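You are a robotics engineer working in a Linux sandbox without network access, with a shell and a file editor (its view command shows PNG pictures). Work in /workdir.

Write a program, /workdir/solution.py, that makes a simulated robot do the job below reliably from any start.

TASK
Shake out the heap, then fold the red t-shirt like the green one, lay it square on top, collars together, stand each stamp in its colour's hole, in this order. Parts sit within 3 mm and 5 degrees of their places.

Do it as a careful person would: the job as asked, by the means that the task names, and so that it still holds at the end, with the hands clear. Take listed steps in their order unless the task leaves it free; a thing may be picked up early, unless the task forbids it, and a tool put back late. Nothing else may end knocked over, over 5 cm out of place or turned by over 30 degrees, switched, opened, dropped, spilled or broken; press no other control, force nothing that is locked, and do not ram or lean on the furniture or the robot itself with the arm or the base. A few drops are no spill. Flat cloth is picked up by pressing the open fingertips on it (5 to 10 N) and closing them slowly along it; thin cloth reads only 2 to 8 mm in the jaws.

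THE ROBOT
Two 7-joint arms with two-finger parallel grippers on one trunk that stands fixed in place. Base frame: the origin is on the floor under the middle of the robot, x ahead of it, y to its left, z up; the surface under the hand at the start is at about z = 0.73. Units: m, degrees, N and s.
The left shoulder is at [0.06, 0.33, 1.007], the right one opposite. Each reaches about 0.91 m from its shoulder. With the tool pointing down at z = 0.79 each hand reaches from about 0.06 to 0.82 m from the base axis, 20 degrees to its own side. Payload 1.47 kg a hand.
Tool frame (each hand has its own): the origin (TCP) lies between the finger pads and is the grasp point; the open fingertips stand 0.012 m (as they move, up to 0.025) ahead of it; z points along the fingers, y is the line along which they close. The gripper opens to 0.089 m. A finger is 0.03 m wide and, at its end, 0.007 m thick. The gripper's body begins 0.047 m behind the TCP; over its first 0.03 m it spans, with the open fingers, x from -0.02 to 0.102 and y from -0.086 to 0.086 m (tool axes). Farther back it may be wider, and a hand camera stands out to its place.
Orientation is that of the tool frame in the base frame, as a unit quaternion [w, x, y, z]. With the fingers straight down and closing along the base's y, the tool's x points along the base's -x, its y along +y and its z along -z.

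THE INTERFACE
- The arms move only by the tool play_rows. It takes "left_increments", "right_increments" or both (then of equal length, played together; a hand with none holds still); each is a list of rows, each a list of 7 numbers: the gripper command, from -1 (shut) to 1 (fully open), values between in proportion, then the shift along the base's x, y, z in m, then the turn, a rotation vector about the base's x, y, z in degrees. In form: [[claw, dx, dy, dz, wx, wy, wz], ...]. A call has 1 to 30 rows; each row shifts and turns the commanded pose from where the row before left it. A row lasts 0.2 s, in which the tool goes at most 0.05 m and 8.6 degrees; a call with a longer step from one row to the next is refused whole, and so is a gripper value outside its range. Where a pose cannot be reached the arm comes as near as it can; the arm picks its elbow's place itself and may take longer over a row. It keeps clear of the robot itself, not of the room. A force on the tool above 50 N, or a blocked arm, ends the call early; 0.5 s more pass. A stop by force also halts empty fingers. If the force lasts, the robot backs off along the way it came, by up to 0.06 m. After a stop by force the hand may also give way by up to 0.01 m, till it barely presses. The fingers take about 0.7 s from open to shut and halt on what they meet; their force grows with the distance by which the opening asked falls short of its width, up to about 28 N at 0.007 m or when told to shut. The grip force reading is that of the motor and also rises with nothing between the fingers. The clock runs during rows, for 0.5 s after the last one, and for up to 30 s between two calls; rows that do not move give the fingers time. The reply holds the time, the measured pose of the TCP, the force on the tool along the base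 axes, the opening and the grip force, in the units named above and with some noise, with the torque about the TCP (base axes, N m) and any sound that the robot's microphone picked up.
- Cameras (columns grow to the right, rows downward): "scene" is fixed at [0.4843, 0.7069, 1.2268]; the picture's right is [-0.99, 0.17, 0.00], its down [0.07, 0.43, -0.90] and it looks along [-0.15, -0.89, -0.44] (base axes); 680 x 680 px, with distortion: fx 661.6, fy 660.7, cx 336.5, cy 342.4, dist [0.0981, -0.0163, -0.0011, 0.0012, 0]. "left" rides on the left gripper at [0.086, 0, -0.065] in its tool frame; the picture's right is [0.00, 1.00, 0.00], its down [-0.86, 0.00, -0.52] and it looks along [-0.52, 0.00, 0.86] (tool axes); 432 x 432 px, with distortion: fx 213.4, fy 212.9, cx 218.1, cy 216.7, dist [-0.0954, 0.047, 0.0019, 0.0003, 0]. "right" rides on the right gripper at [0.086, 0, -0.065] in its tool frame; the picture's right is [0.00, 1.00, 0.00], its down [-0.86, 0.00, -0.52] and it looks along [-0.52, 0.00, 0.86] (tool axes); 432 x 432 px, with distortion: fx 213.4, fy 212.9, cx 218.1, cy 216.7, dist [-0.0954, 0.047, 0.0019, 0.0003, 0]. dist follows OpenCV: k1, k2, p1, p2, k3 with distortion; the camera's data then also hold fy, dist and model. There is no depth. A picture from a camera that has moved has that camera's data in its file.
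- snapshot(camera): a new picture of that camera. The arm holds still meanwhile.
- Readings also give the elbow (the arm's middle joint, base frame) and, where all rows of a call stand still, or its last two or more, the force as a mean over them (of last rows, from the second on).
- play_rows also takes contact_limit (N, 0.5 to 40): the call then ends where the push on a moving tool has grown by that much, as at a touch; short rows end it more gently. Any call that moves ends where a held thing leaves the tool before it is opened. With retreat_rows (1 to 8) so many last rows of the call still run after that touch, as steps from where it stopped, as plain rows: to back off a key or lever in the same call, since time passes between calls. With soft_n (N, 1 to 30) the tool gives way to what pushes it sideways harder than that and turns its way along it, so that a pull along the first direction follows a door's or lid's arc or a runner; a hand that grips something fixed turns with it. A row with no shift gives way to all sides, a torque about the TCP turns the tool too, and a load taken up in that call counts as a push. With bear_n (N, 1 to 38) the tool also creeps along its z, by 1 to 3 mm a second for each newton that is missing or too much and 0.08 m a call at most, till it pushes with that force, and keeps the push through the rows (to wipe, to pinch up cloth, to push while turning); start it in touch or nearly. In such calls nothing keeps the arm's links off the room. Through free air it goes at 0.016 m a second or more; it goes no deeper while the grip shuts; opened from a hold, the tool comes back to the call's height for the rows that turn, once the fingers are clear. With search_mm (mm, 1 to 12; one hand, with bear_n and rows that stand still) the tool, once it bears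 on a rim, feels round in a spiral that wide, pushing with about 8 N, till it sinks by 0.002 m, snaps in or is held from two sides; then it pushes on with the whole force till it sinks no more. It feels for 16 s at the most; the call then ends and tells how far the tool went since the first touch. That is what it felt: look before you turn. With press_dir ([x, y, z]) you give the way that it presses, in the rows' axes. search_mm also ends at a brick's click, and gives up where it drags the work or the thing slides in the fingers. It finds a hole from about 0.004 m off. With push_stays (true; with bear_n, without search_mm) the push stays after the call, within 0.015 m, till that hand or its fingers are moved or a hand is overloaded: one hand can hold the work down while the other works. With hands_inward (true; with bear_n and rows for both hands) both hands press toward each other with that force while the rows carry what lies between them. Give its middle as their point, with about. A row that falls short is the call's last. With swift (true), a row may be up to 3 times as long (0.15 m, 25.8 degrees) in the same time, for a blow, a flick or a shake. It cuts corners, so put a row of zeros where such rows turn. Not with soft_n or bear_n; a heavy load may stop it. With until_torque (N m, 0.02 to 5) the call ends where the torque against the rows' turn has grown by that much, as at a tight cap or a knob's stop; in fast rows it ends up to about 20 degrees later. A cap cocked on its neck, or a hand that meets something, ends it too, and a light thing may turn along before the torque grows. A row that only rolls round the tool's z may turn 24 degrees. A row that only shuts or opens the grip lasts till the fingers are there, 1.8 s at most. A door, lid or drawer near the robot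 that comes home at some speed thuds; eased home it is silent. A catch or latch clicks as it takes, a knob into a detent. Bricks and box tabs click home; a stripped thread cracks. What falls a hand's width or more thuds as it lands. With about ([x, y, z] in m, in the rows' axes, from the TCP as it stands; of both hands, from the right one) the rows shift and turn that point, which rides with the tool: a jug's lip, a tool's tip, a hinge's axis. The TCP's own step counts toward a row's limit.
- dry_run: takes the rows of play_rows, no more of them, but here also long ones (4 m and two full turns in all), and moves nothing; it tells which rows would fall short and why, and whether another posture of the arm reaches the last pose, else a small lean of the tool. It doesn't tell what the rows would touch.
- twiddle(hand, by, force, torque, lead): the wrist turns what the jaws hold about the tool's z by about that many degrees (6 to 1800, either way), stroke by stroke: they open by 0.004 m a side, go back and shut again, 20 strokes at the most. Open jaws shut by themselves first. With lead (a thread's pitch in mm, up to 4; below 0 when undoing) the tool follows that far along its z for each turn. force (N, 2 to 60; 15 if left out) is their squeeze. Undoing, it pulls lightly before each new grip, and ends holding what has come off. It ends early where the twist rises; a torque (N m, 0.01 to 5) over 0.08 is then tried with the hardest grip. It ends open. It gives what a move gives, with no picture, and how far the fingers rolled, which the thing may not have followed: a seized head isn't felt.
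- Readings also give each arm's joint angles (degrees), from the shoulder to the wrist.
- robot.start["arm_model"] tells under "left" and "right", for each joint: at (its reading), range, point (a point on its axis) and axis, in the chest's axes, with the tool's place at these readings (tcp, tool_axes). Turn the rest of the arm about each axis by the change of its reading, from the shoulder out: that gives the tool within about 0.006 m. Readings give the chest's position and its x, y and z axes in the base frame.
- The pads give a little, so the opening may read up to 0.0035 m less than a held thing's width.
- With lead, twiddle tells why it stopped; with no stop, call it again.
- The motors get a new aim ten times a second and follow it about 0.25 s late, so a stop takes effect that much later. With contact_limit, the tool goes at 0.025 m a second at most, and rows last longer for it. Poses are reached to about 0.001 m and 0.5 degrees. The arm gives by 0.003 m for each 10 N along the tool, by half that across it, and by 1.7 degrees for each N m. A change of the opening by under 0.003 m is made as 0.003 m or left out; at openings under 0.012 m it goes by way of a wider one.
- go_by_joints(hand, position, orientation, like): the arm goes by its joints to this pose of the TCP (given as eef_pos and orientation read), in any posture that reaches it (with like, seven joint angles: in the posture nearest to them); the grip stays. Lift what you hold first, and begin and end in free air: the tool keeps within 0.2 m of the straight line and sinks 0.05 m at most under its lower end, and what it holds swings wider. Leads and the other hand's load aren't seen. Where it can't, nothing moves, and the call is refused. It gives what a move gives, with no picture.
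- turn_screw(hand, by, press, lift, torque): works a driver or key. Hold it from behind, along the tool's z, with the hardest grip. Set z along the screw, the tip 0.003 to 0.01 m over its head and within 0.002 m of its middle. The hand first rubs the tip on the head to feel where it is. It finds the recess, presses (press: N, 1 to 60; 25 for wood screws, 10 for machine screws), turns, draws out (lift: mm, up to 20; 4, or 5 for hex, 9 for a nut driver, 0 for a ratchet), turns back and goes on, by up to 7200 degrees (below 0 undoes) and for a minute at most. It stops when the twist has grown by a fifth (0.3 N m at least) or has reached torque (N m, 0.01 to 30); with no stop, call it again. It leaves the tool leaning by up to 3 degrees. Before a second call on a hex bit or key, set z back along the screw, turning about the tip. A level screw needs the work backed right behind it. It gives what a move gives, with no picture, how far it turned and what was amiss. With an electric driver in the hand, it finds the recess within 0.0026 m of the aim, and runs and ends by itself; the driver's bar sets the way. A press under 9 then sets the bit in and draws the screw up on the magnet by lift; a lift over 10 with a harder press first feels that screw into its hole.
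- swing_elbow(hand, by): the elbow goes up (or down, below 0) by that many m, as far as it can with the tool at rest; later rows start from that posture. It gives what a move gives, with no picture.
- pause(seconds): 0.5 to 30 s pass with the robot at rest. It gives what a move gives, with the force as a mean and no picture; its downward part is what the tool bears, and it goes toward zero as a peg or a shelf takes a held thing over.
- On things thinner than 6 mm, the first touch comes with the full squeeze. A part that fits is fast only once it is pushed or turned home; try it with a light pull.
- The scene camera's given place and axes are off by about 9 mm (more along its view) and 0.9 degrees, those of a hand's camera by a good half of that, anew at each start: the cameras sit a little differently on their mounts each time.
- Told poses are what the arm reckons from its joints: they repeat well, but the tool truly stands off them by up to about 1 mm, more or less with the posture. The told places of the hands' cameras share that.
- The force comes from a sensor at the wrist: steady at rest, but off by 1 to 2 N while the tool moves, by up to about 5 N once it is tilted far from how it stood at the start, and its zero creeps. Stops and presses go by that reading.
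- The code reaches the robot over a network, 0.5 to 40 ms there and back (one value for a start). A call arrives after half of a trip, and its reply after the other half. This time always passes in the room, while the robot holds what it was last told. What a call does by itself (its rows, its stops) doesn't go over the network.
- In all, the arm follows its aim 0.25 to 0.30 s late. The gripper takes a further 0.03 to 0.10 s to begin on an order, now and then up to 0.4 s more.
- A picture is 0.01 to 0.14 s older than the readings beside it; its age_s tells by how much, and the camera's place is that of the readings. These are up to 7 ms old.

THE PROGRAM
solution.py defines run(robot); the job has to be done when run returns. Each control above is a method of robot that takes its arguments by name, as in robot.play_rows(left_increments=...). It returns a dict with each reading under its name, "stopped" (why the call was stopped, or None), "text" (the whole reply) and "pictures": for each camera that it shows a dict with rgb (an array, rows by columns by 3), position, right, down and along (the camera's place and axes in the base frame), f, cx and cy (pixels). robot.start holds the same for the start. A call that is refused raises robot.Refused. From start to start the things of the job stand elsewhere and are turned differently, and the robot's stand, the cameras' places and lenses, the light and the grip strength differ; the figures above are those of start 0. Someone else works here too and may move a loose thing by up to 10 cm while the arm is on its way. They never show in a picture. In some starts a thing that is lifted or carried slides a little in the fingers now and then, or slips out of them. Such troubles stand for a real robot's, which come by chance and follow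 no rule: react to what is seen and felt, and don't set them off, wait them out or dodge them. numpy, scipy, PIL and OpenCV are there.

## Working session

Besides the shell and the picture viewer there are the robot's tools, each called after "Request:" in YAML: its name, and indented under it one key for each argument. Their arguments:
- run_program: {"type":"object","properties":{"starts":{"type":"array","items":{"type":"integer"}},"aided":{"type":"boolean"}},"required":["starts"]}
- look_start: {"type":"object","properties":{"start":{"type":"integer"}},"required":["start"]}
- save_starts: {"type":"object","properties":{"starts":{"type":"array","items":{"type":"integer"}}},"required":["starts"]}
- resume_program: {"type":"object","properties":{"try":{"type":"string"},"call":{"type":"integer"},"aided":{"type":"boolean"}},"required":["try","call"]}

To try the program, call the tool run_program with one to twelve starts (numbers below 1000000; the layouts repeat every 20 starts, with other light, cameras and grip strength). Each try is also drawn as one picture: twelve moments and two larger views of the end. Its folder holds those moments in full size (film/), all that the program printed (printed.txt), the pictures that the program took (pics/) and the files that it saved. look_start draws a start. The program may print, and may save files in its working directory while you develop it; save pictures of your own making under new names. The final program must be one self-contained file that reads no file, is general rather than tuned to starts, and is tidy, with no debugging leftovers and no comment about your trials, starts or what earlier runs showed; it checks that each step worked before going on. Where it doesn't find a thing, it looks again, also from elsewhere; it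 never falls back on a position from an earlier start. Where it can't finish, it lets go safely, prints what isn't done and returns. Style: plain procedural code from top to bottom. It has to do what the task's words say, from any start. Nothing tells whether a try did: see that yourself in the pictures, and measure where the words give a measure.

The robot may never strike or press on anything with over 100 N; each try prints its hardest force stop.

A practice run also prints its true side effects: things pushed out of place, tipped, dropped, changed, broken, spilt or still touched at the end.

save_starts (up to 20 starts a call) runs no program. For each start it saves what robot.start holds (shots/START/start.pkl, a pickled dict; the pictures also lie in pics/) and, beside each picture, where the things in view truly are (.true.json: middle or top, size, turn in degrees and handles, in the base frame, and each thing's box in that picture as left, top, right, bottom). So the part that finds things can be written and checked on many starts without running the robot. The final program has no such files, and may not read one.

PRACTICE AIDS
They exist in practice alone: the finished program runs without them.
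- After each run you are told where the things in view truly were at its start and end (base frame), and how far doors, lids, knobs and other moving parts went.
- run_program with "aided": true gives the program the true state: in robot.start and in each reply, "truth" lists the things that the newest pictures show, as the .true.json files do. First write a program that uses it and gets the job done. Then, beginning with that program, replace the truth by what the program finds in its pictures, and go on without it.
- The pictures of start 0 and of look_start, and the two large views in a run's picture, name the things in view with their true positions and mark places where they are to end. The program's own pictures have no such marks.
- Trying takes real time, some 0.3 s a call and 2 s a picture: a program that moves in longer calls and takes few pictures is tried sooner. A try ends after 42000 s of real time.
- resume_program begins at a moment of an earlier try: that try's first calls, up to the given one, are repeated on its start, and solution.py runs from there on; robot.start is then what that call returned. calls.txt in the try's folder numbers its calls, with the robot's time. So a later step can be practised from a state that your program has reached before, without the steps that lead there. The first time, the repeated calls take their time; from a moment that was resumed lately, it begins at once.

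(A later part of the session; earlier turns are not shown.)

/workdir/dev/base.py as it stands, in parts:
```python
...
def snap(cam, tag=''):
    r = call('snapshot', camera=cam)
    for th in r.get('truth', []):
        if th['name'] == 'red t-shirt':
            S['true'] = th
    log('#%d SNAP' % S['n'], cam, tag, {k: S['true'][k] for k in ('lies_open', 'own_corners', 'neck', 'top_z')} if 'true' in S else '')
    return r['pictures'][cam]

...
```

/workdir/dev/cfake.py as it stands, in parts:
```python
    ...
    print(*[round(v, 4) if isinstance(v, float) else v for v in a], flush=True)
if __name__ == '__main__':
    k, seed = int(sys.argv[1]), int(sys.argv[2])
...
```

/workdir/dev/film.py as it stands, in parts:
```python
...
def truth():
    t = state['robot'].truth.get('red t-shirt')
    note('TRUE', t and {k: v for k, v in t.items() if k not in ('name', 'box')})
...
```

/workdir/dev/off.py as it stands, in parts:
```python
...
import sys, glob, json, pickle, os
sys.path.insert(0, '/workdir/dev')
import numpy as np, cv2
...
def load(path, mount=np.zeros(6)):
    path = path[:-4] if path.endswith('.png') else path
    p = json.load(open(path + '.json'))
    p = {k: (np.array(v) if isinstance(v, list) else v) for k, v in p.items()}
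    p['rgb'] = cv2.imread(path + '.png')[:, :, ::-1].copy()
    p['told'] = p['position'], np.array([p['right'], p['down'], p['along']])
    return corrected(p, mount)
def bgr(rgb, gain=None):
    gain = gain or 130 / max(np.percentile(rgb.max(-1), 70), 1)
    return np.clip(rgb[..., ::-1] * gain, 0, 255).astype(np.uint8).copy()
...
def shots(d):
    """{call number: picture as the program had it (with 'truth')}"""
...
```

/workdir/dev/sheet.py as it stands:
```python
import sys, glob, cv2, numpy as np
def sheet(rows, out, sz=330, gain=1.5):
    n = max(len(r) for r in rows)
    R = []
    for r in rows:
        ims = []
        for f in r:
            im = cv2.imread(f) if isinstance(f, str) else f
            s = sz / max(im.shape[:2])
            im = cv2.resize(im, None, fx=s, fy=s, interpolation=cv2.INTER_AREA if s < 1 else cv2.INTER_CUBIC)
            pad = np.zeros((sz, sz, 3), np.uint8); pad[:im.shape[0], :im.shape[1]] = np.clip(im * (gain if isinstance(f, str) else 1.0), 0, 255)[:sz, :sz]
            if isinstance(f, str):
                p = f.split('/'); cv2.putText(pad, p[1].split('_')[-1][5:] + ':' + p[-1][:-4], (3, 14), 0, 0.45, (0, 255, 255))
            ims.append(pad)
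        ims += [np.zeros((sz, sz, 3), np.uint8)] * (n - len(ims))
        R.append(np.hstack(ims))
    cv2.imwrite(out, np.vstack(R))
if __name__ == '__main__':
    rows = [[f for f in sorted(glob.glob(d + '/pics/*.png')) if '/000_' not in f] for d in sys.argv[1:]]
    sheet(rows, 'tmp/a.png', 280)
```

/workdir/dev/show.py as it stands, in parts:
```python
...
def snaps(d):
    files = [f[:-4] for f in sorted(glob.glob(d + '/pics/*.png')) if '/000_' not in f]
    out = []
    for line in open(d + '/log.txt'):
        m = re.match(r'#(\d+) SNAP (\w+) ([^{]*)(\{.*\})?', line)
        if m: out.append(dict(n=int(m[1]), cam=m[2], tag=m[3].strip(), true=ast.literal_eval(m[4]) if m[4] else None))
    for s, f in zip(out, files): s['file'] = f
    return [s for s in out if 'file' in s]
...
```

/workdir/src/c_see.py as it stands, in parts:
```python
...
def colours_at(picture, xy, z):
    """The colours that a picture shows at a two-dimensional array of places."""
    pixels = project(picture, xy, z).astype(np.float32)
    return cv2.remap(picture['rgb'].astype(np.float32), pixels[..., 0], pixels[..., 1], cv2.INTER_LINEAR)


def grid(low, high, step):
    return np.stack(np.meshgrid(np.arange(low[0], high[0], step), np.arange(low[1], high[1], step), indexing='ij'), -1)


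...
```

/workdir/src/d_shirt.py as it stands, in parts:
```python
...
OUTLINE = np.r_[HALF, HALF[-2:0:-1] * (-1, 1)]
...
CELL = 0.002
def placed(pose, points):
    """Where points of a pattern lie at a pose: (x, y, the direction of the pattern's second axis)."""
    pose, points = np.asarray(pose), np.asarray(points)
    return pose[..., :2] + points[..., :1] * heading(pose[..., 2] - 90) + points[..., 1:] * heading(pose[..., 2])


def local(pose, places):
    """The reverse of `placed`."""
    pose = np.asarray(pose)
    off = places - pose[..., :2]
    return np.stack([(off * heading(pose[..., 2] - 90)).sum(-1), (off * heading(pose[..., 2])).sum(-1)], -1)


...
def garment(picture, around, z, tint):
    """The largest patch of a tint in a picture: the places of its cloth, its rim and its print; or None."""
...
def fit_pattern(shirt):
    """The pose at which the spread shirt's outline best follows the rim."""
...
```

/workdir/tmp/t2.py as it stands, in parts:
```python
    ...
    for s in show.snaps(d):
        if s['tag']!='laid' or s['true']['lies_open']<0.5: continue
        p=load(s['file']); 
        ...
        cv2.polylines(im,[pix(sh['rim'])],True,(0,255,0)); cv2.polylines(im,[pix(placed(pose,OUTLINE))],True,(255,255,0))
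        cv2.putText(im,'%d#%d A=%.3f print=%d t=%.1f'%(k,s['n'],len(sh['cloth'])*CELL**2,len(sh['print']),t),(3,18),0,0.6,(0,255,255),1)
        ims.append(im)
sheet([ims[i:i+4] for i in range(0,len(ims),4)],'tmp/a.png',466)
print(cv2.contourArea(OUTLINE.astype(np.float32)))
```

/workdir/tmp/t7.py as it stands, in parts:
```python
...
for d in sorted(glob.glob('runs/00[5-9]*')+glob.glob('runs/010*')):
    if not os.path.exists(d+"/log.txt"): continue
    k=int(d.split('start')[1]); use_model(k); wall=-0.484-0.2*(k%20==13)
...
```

```bash
cd /workdir; for k in 0 1 2 3 4 5 6 7 8 9 10 13; do echo "== $k  $(grep -E 'began|ended' runs/011_start$k/log.txt | awk '{a[NR]=$3} END {print a[2]-a[1]}')"; grep -E '\* (SHIRT|STEP|CRASH)' runs/011_start$k/log.txt | python3 -c "
import sys,re
o=[]
for l in sys.stdin:
    if 'STEP' in l: w=l.split(); o.append(w[2]+('' if w[3]=='True' else '(X)'))
    elif 'CRASH' in l: o.append('CRASH')
print(' '.join(o))"; done
cat > dev/crep.py <<'E'
"""Sheet of the shirt as seen after each step: crep.py RUN size first last lanes..."""
import sys, re; sys.path.insert(0,'/workdir/dev')
from off import *
def events(d):
    out, last, step, tag = [], None, 'heap', None
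    for line in open(d + '/log.txt'):
        m = re.match(r'#(\d+) SNAP (\w+)', line)
        if m:
            last = int(m[1])
            if tag: out.append((last, 'peek ' + tag + ' ' + m[2])); tag = None
        elif '* PEEK' in line: tag = line.split()[2]
        elif '* STEP' in line: w = line.split(); step = w[2] + ('' if w[3] == 'True' else ' X')
        elif '* SEEN' in line: out.append((last, 'seen ' + line.split()[2] + ' ' + step)); step = '?'
    return out
def topview(p, label, centre, half=0.33, z=0.734, res=0.0015, marks=True):
    lo, hi = np.array(centre) - half, np.array(centre) + half
    im = bgr(colours_at(p, grid(lo, hi, res), z))[::-1, ::-1].copy()
    pix = lambda q: np.round(np.c_[(hi[1] - q[:, 1]) / res, (hi[0] - q[:, 0]) / res]).astype(np.int32)
    t = p['truth'].get('red t-shirt')
    if t and marks and 'own_corners' in t:
        for q, c in zip(pix(np.array(t['own_corners'] + [t['neck']])), [(255, 255, 0)] * 2 + [(0, 255, 0)] * 2 + [(255, 0, 0)]): cv2.circle(im, tuple(q), 4, c, -1)
        label += ' %.0f%%' % (100 * t['lies_open'])
    cv2.putText(im, label, (3, 24), 0, 0.85, (0, 255, 255), 2)
    return im, pix
if __name__ == '__main__':
    run, size, a, b = sys.argv[1], *map(int, sys.argv[2:5]); rows = []
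    for k in sys.argv[5:]:
        d = f'runs/{run}_start{k}'; S = shots(d); ev = [e for e in events(d) if e[1].startswith('seen shirt')]
        rows.append([topview(S[n], f'{k}#{n} ' + lab[11:], (0.49, 0.27 - 0.15 * (int(k) % 20 == 13)), 0.36)[0] for n, lab in ev[a:b]])
    sheet(rows, 'tmp/a.png', size)
E
python3 dev/crep.py 011 330 3 9 0 1 2 3 4 5
```

```text
== 0  2052.29
rope rope diagonal hem side(X) side(X) side(X) side(X) side(X)
== 1  9897.95
rope rope diagonal corner rope rope diagonal corner side
== 2  2596.29
rope rope diagonal corner hem side(X) side(X) side(X) side(X)
== 3  3523.95
rope rope diagonal corner hem(X) rope rope diagonal side
== 4  4158.44
rope rope diagonal corner rope rope diagonal corner hem
== 5  3723.43
rope rope diagonal corner draw side draw side draw
== 6  3605.37
rope rope diagonal side draw side draw side draw
== 7  3686.84
rope rope diagonal side side draw side draw side
== 8  4660.74
rope rope diagonal corner rope rope diagonal corner side
== 9  2187.63
rope rope diagonal hem side(X) side(X) side(X) side(X) side(X)
== 10  3891.52
rope rope diagonal side side side hem side(X) side(X)
== 13  4278.91
rope rope diagonal corner rope rope diagonal corner hem
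```

View /workdir/tmp/a.png

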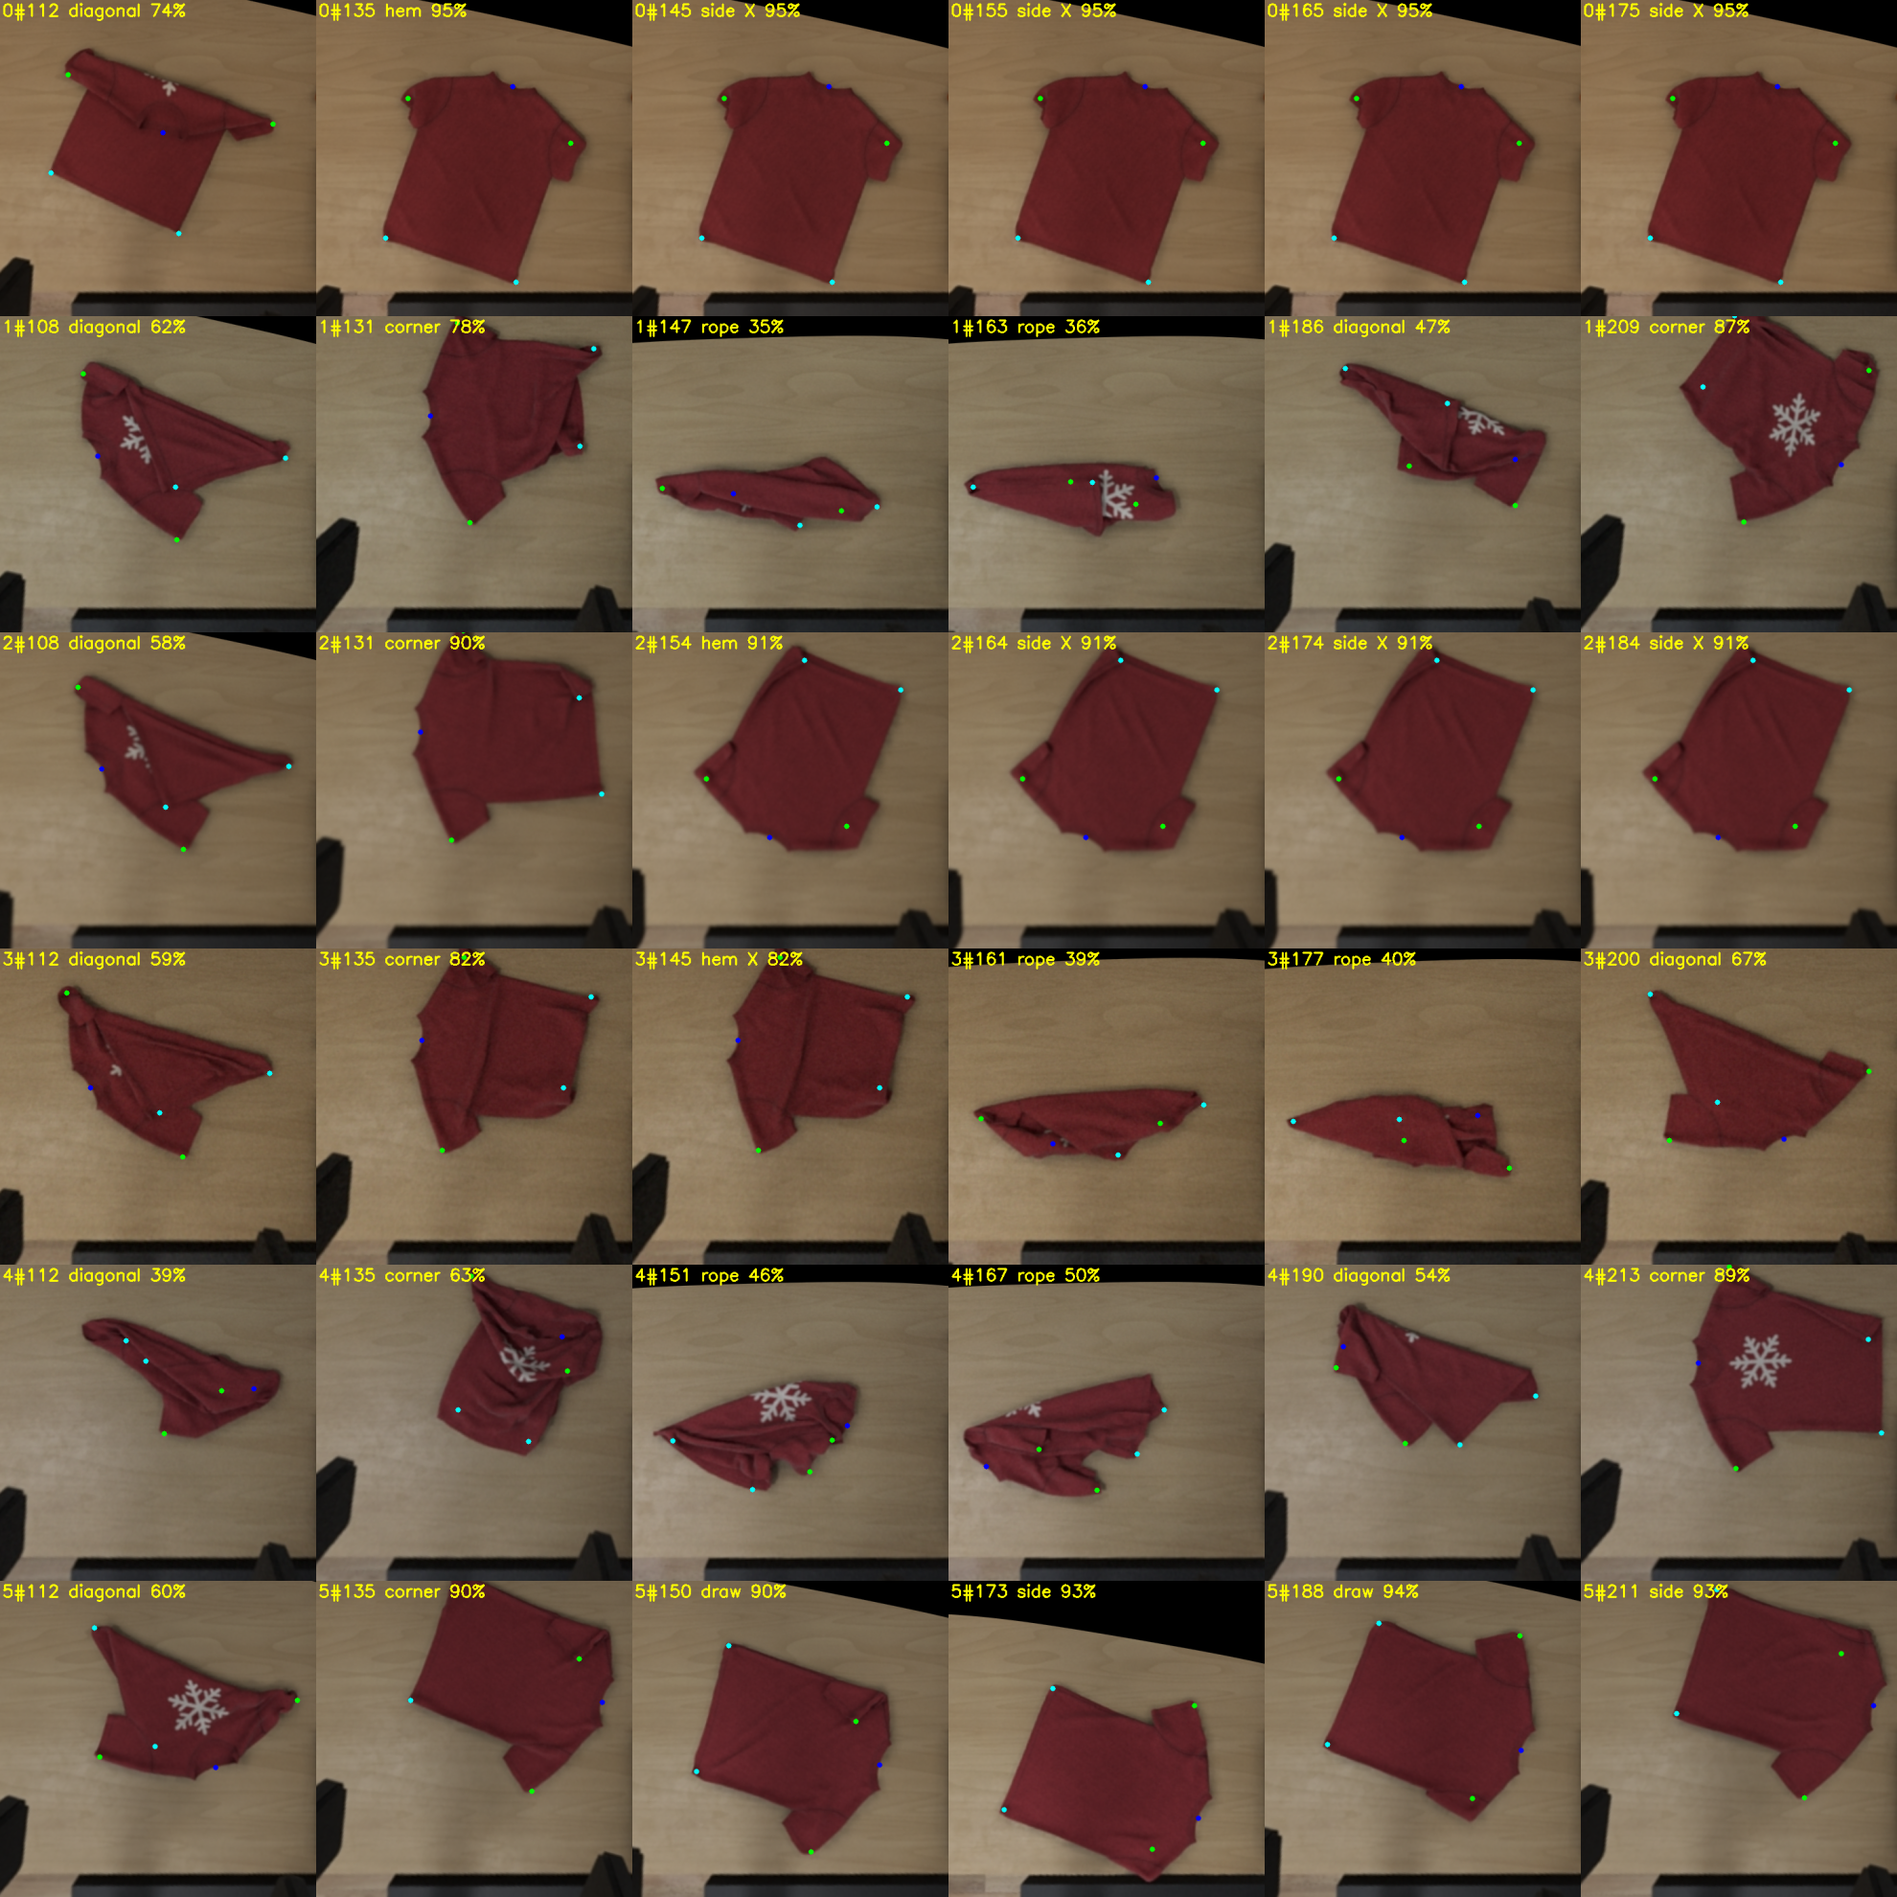

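```bash
cd /workdir; python3 dev/crep.py 011 320 3 9 6 7 8 9 10 13
```

```text
(no output)
```

View /workdir/tmp/a.png

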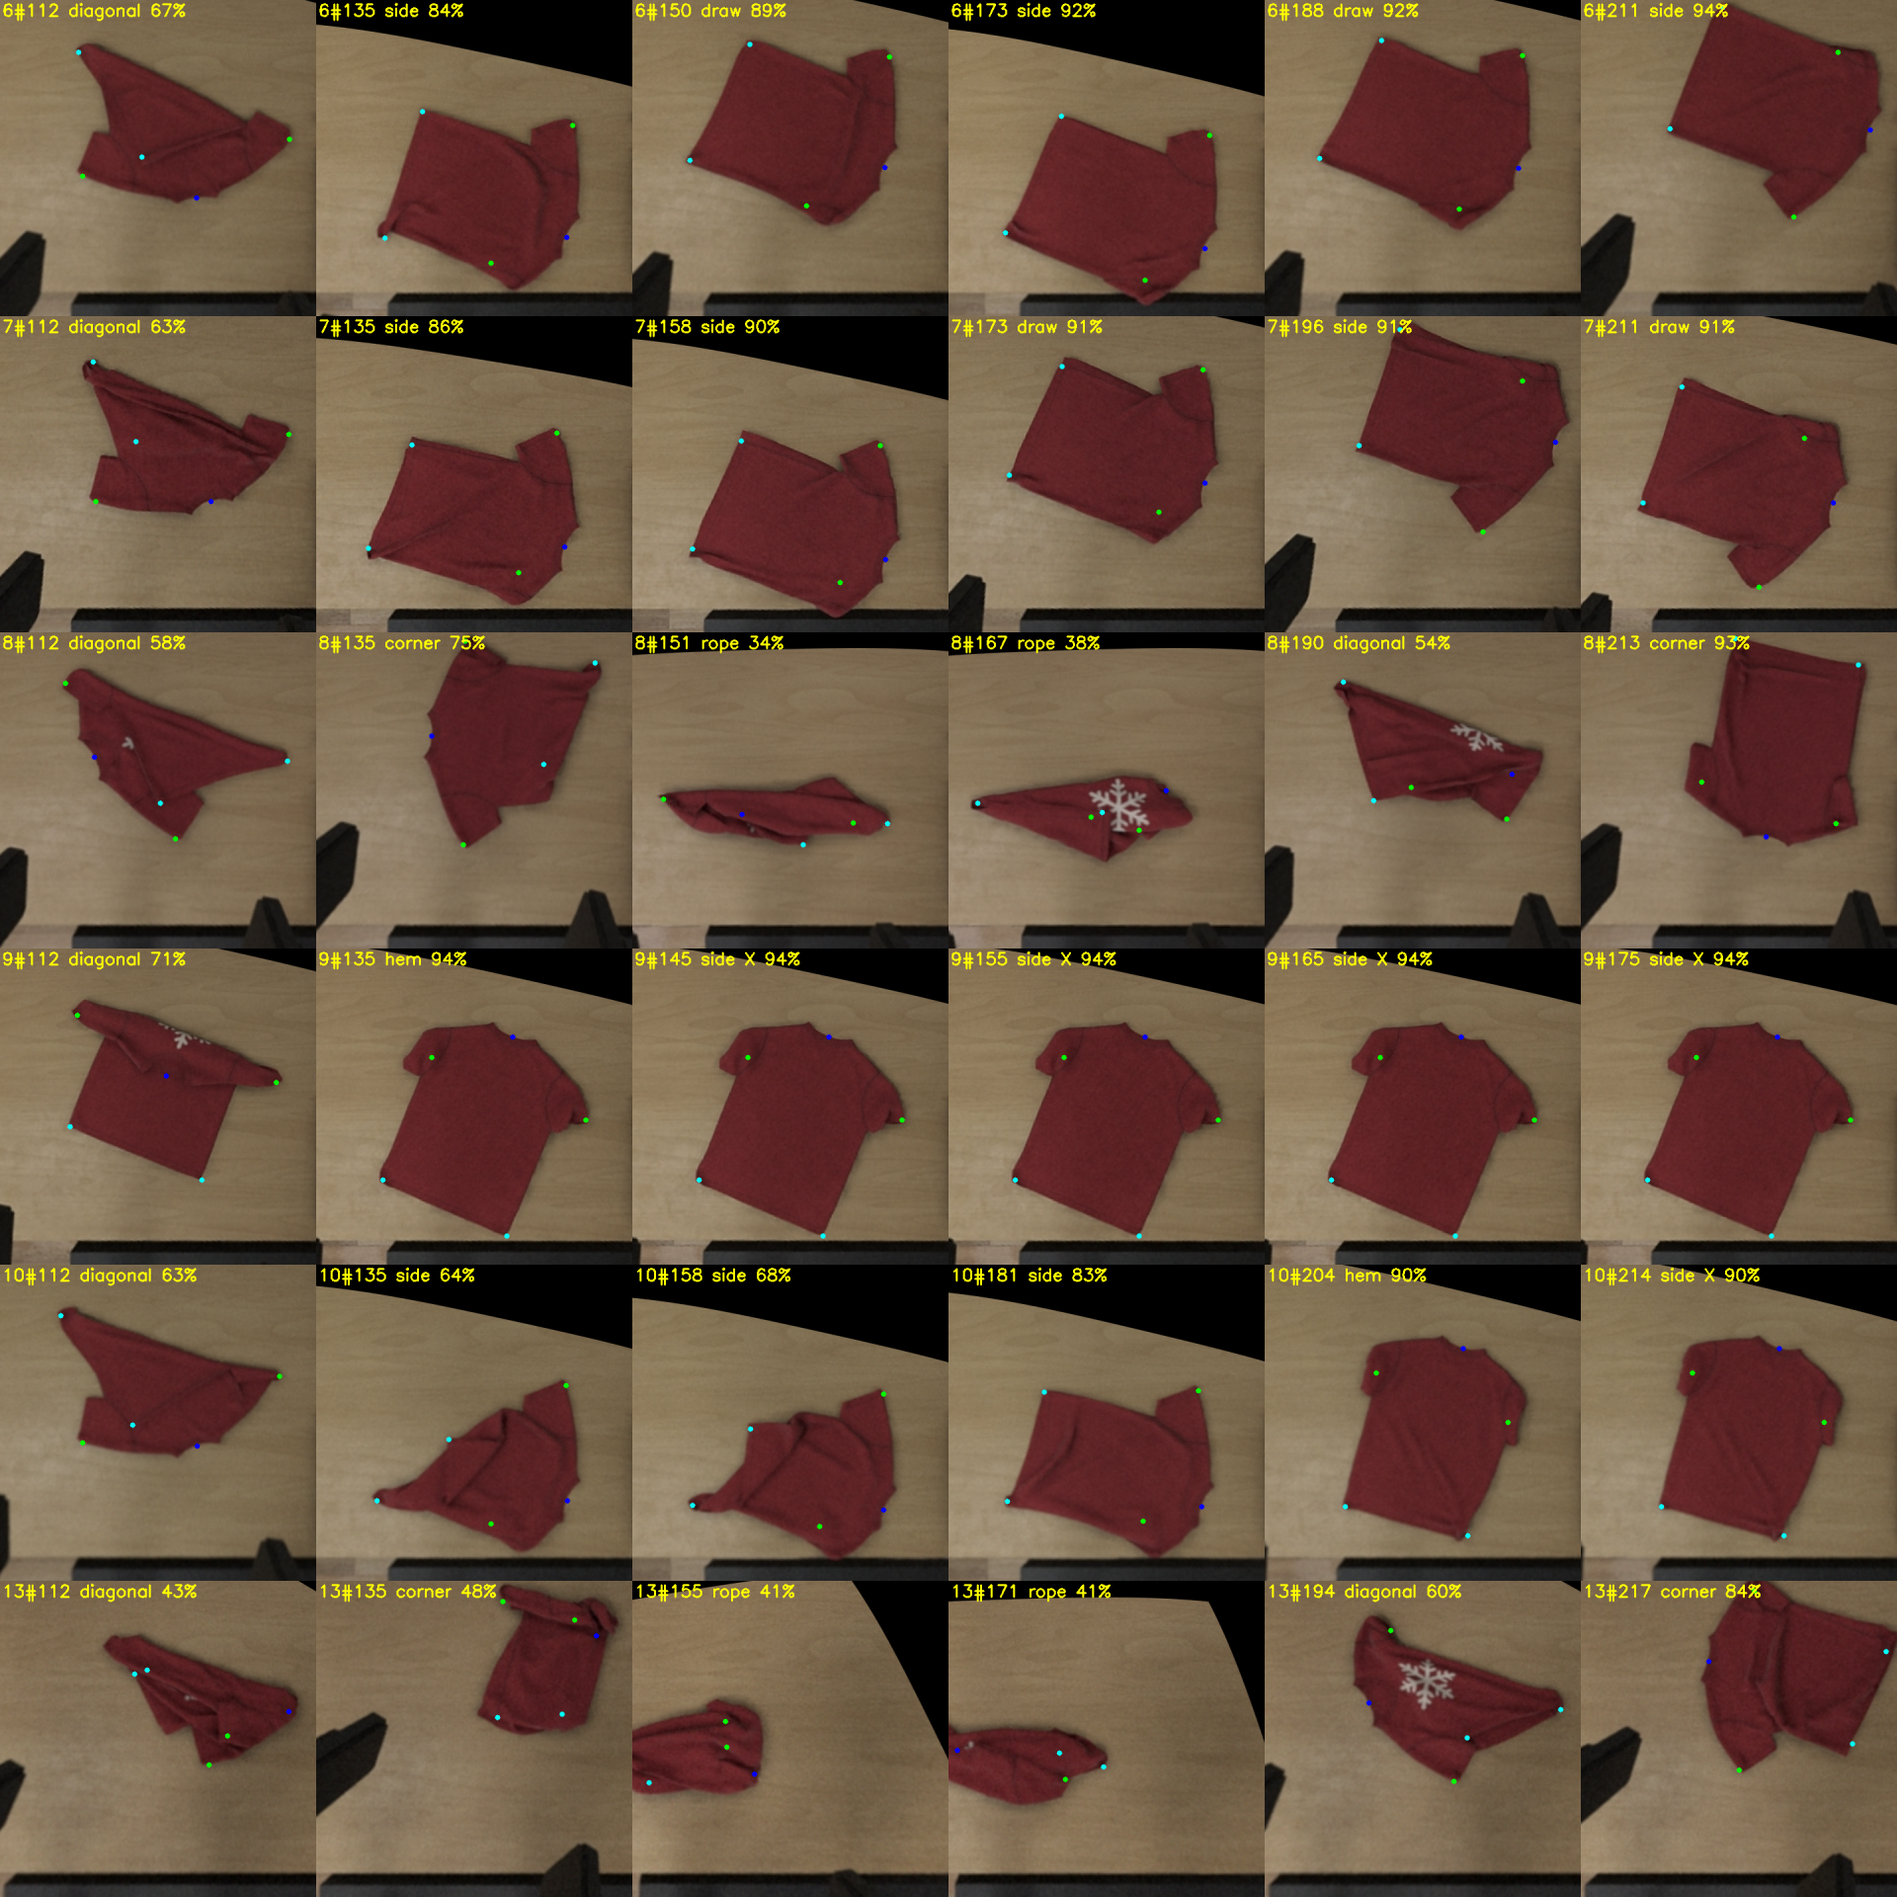

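```bash
cd /workdir; cat > tmp/c1.py <<'E'
import sys; sys.path.insert(0,'/workdir/dev')
from crep import *
run=sys.argv[1]; size=int(sys.argv[2]); rows=[]
for spec in sys.argv[3:]:
    k,n=map(int,spec.split('#')); d=f'runs/{run}_start{k}'; S=shots(d); ev=events(d)
    i=[e[0] for e in ev].index(n); j=i-1
    while not ev[j][1].startswith('seen'): j-=1
    row=[]
    for m,lab in ev[j:i+1]:
        if lab.startswith('seen'):
            c=np.array(S[m]['truth']['red t-shirt']['centre'][:2]); row.append(topview(S[m],f'{k}#{m} '+lab[11:],c,0.33)[0])
        else:
            im=bgr(S[m]['rgb']); cv2.putText(im,lab[5:],(3,24),0,0.85,(0,255,255),2); row.append(im)
    rows.append(row)
sheet(rows,'tmp/a.png',size)
E
python3 tmp/c1.py 011 400 1#131 2#131 3#135 8#135
```

```text
(no output)
```

View /workdir/tmp/a.png

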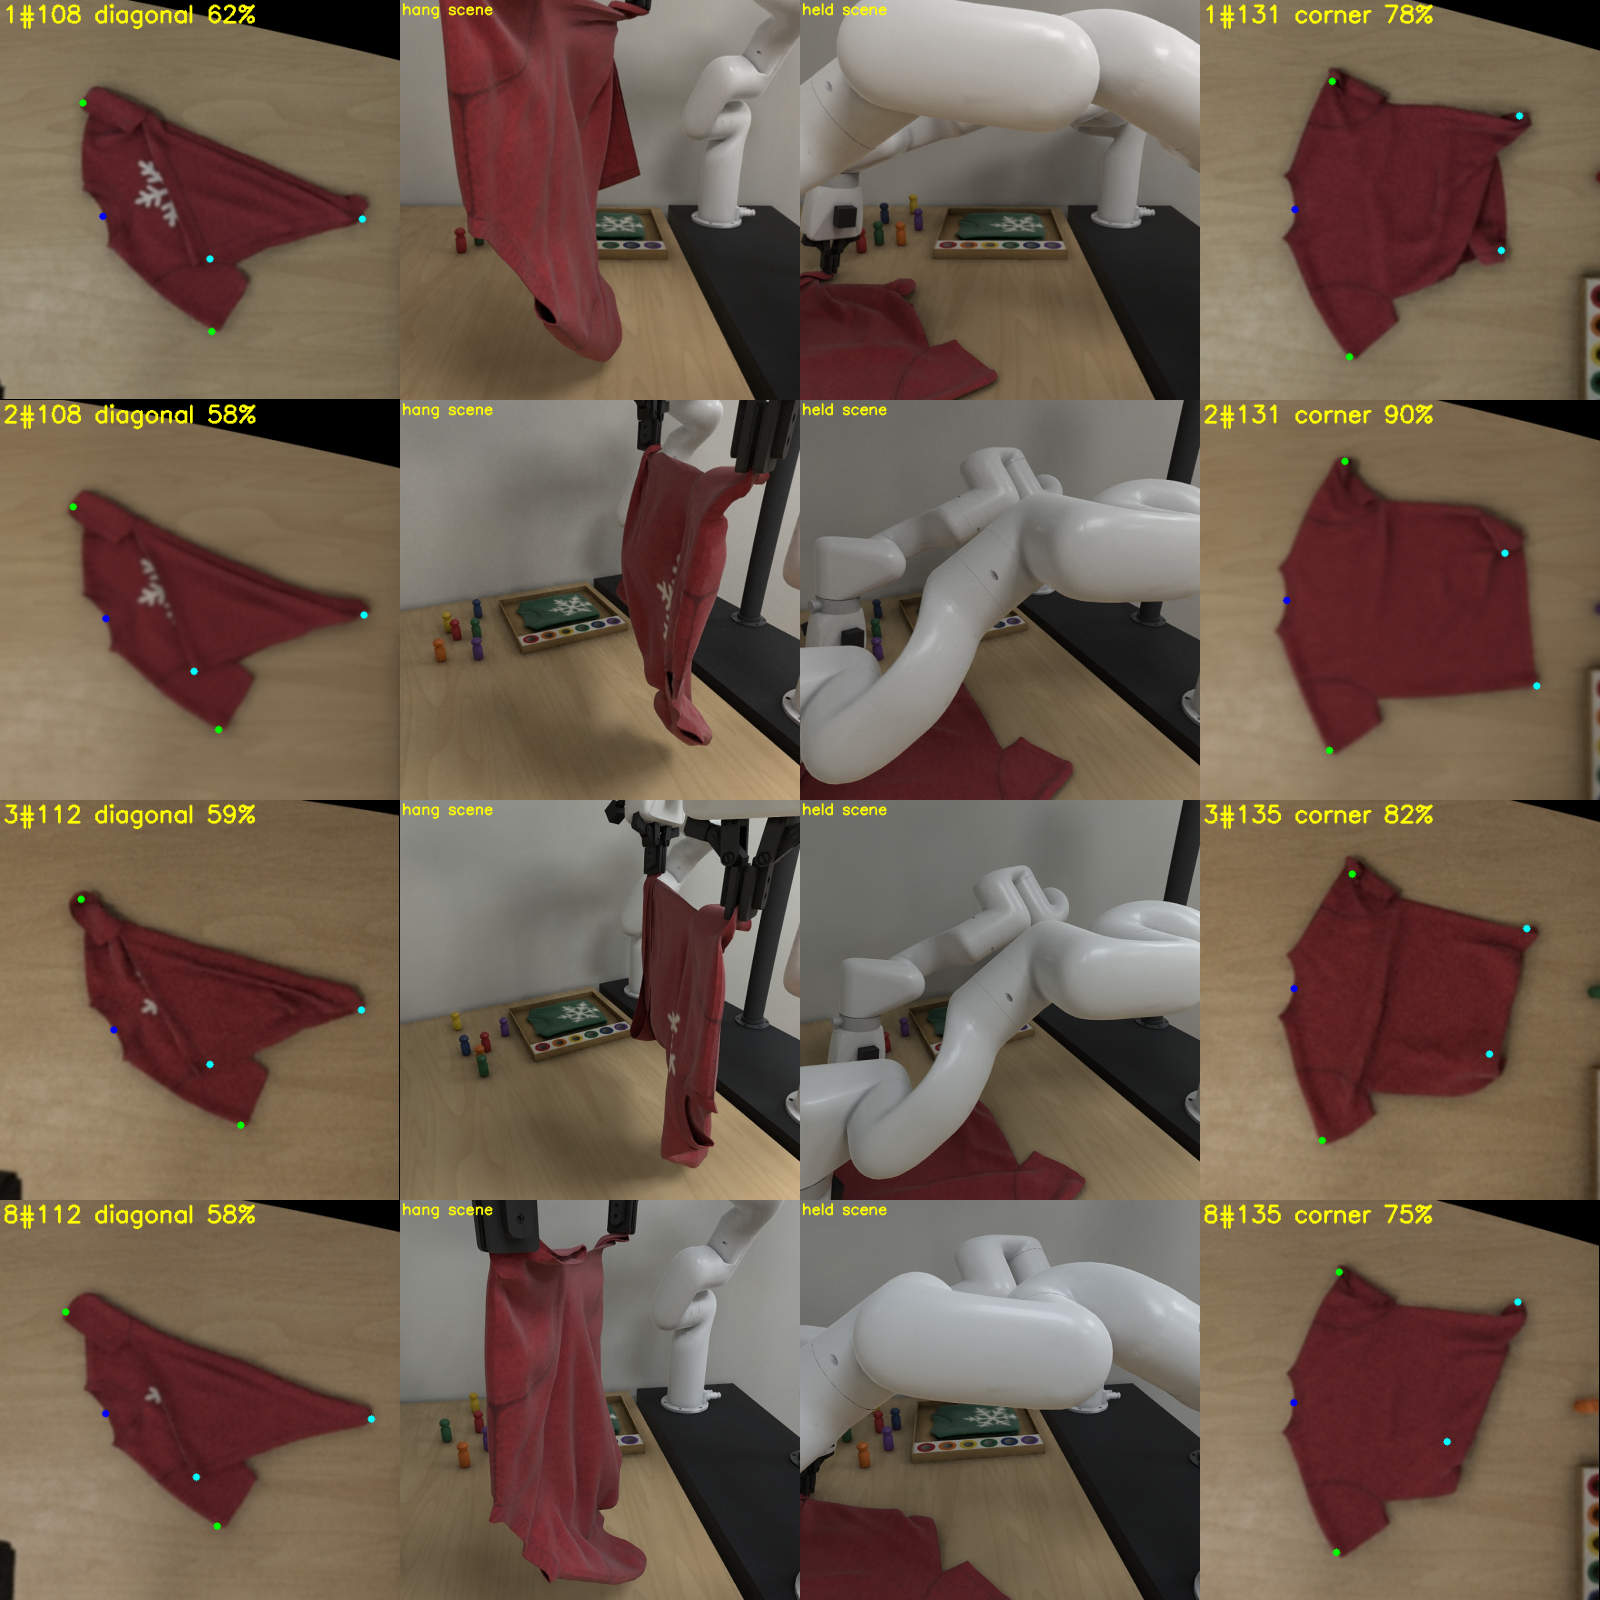

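```bash
cd /workdir; cat > tmp/c2.py <<'E'
import sys; sys.path.insert(0,'/workdir/dev')
from crep import *
import pickle
data=[]
for d in sorted(glob.glob('runs/%s_start*'%sys.argv[1]),key=lambda d:int(d.split('start')[1])):
    k=int(d.split('start')[1]); S=shots(d); last=None
    for n,lab in events(d):
        if not lab.startswith('seen shirt') or lab.endswith('X'): continue
        p=S[n]; t=p['truth']['red t-shirt']
        sh=garment(p,t['centre'][:2],0.734,'red')
        data.append(dict(k=k,n=n,lab=lab[11:],shirt=sh,t=t,p=p))
pickle.dump(data,open('tmp/states%s.pkl'%sys.argv[1],'wb')); print(len(data))
E
python3 tmp/c2.py 011
cat > tmp/c3.py <<'E'
import sys; sys.path.insert(0,'/workdir/dev')
from crep import *
data=pickle.load(open('tmp/states011.pkl','rb')); ims=[]
for e in data:
    if (e['k'],e['n']) not in ((0,135),(5,173),(5,188),(6,188),(6,211),(2,131),(0,112),(4,213),(8,213)): continue
    pose=fit_pattern(e['shirt'])
    G=placed(pose,grid((-0.28,-0.05),(0.28,0.46),0.001)); im=bgr(colours_at(e['p'],G,0.734)).transpose(1,0,2)[::-1].copy()
    pix=lambda q:np.round(np.c_[(q[:,0]+0.28)/0.001,(0.459-q[:,1])/0.001]).astype(np.int32)
    cv2.polylines(im,[pix(OUTLINE)],True,(255,255,0)); cv2.polylines(im,[pix(local(pose,e['shirt']['rim']))],True,(0,255,0))
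    cv2.putText(im,'%d#%d A=%.3f'%(e['k'],e['n'],len(e['shirt']['cloth'])*CELL**2),(3,20),0,0.7,(0,255,255),2); ims.append(im)
sheet([ims[i:i+3] for i in range(0,len(ims),3)],'tmp/a.png',560)
E
python3 tmp/c3.py
```

```text
95
```

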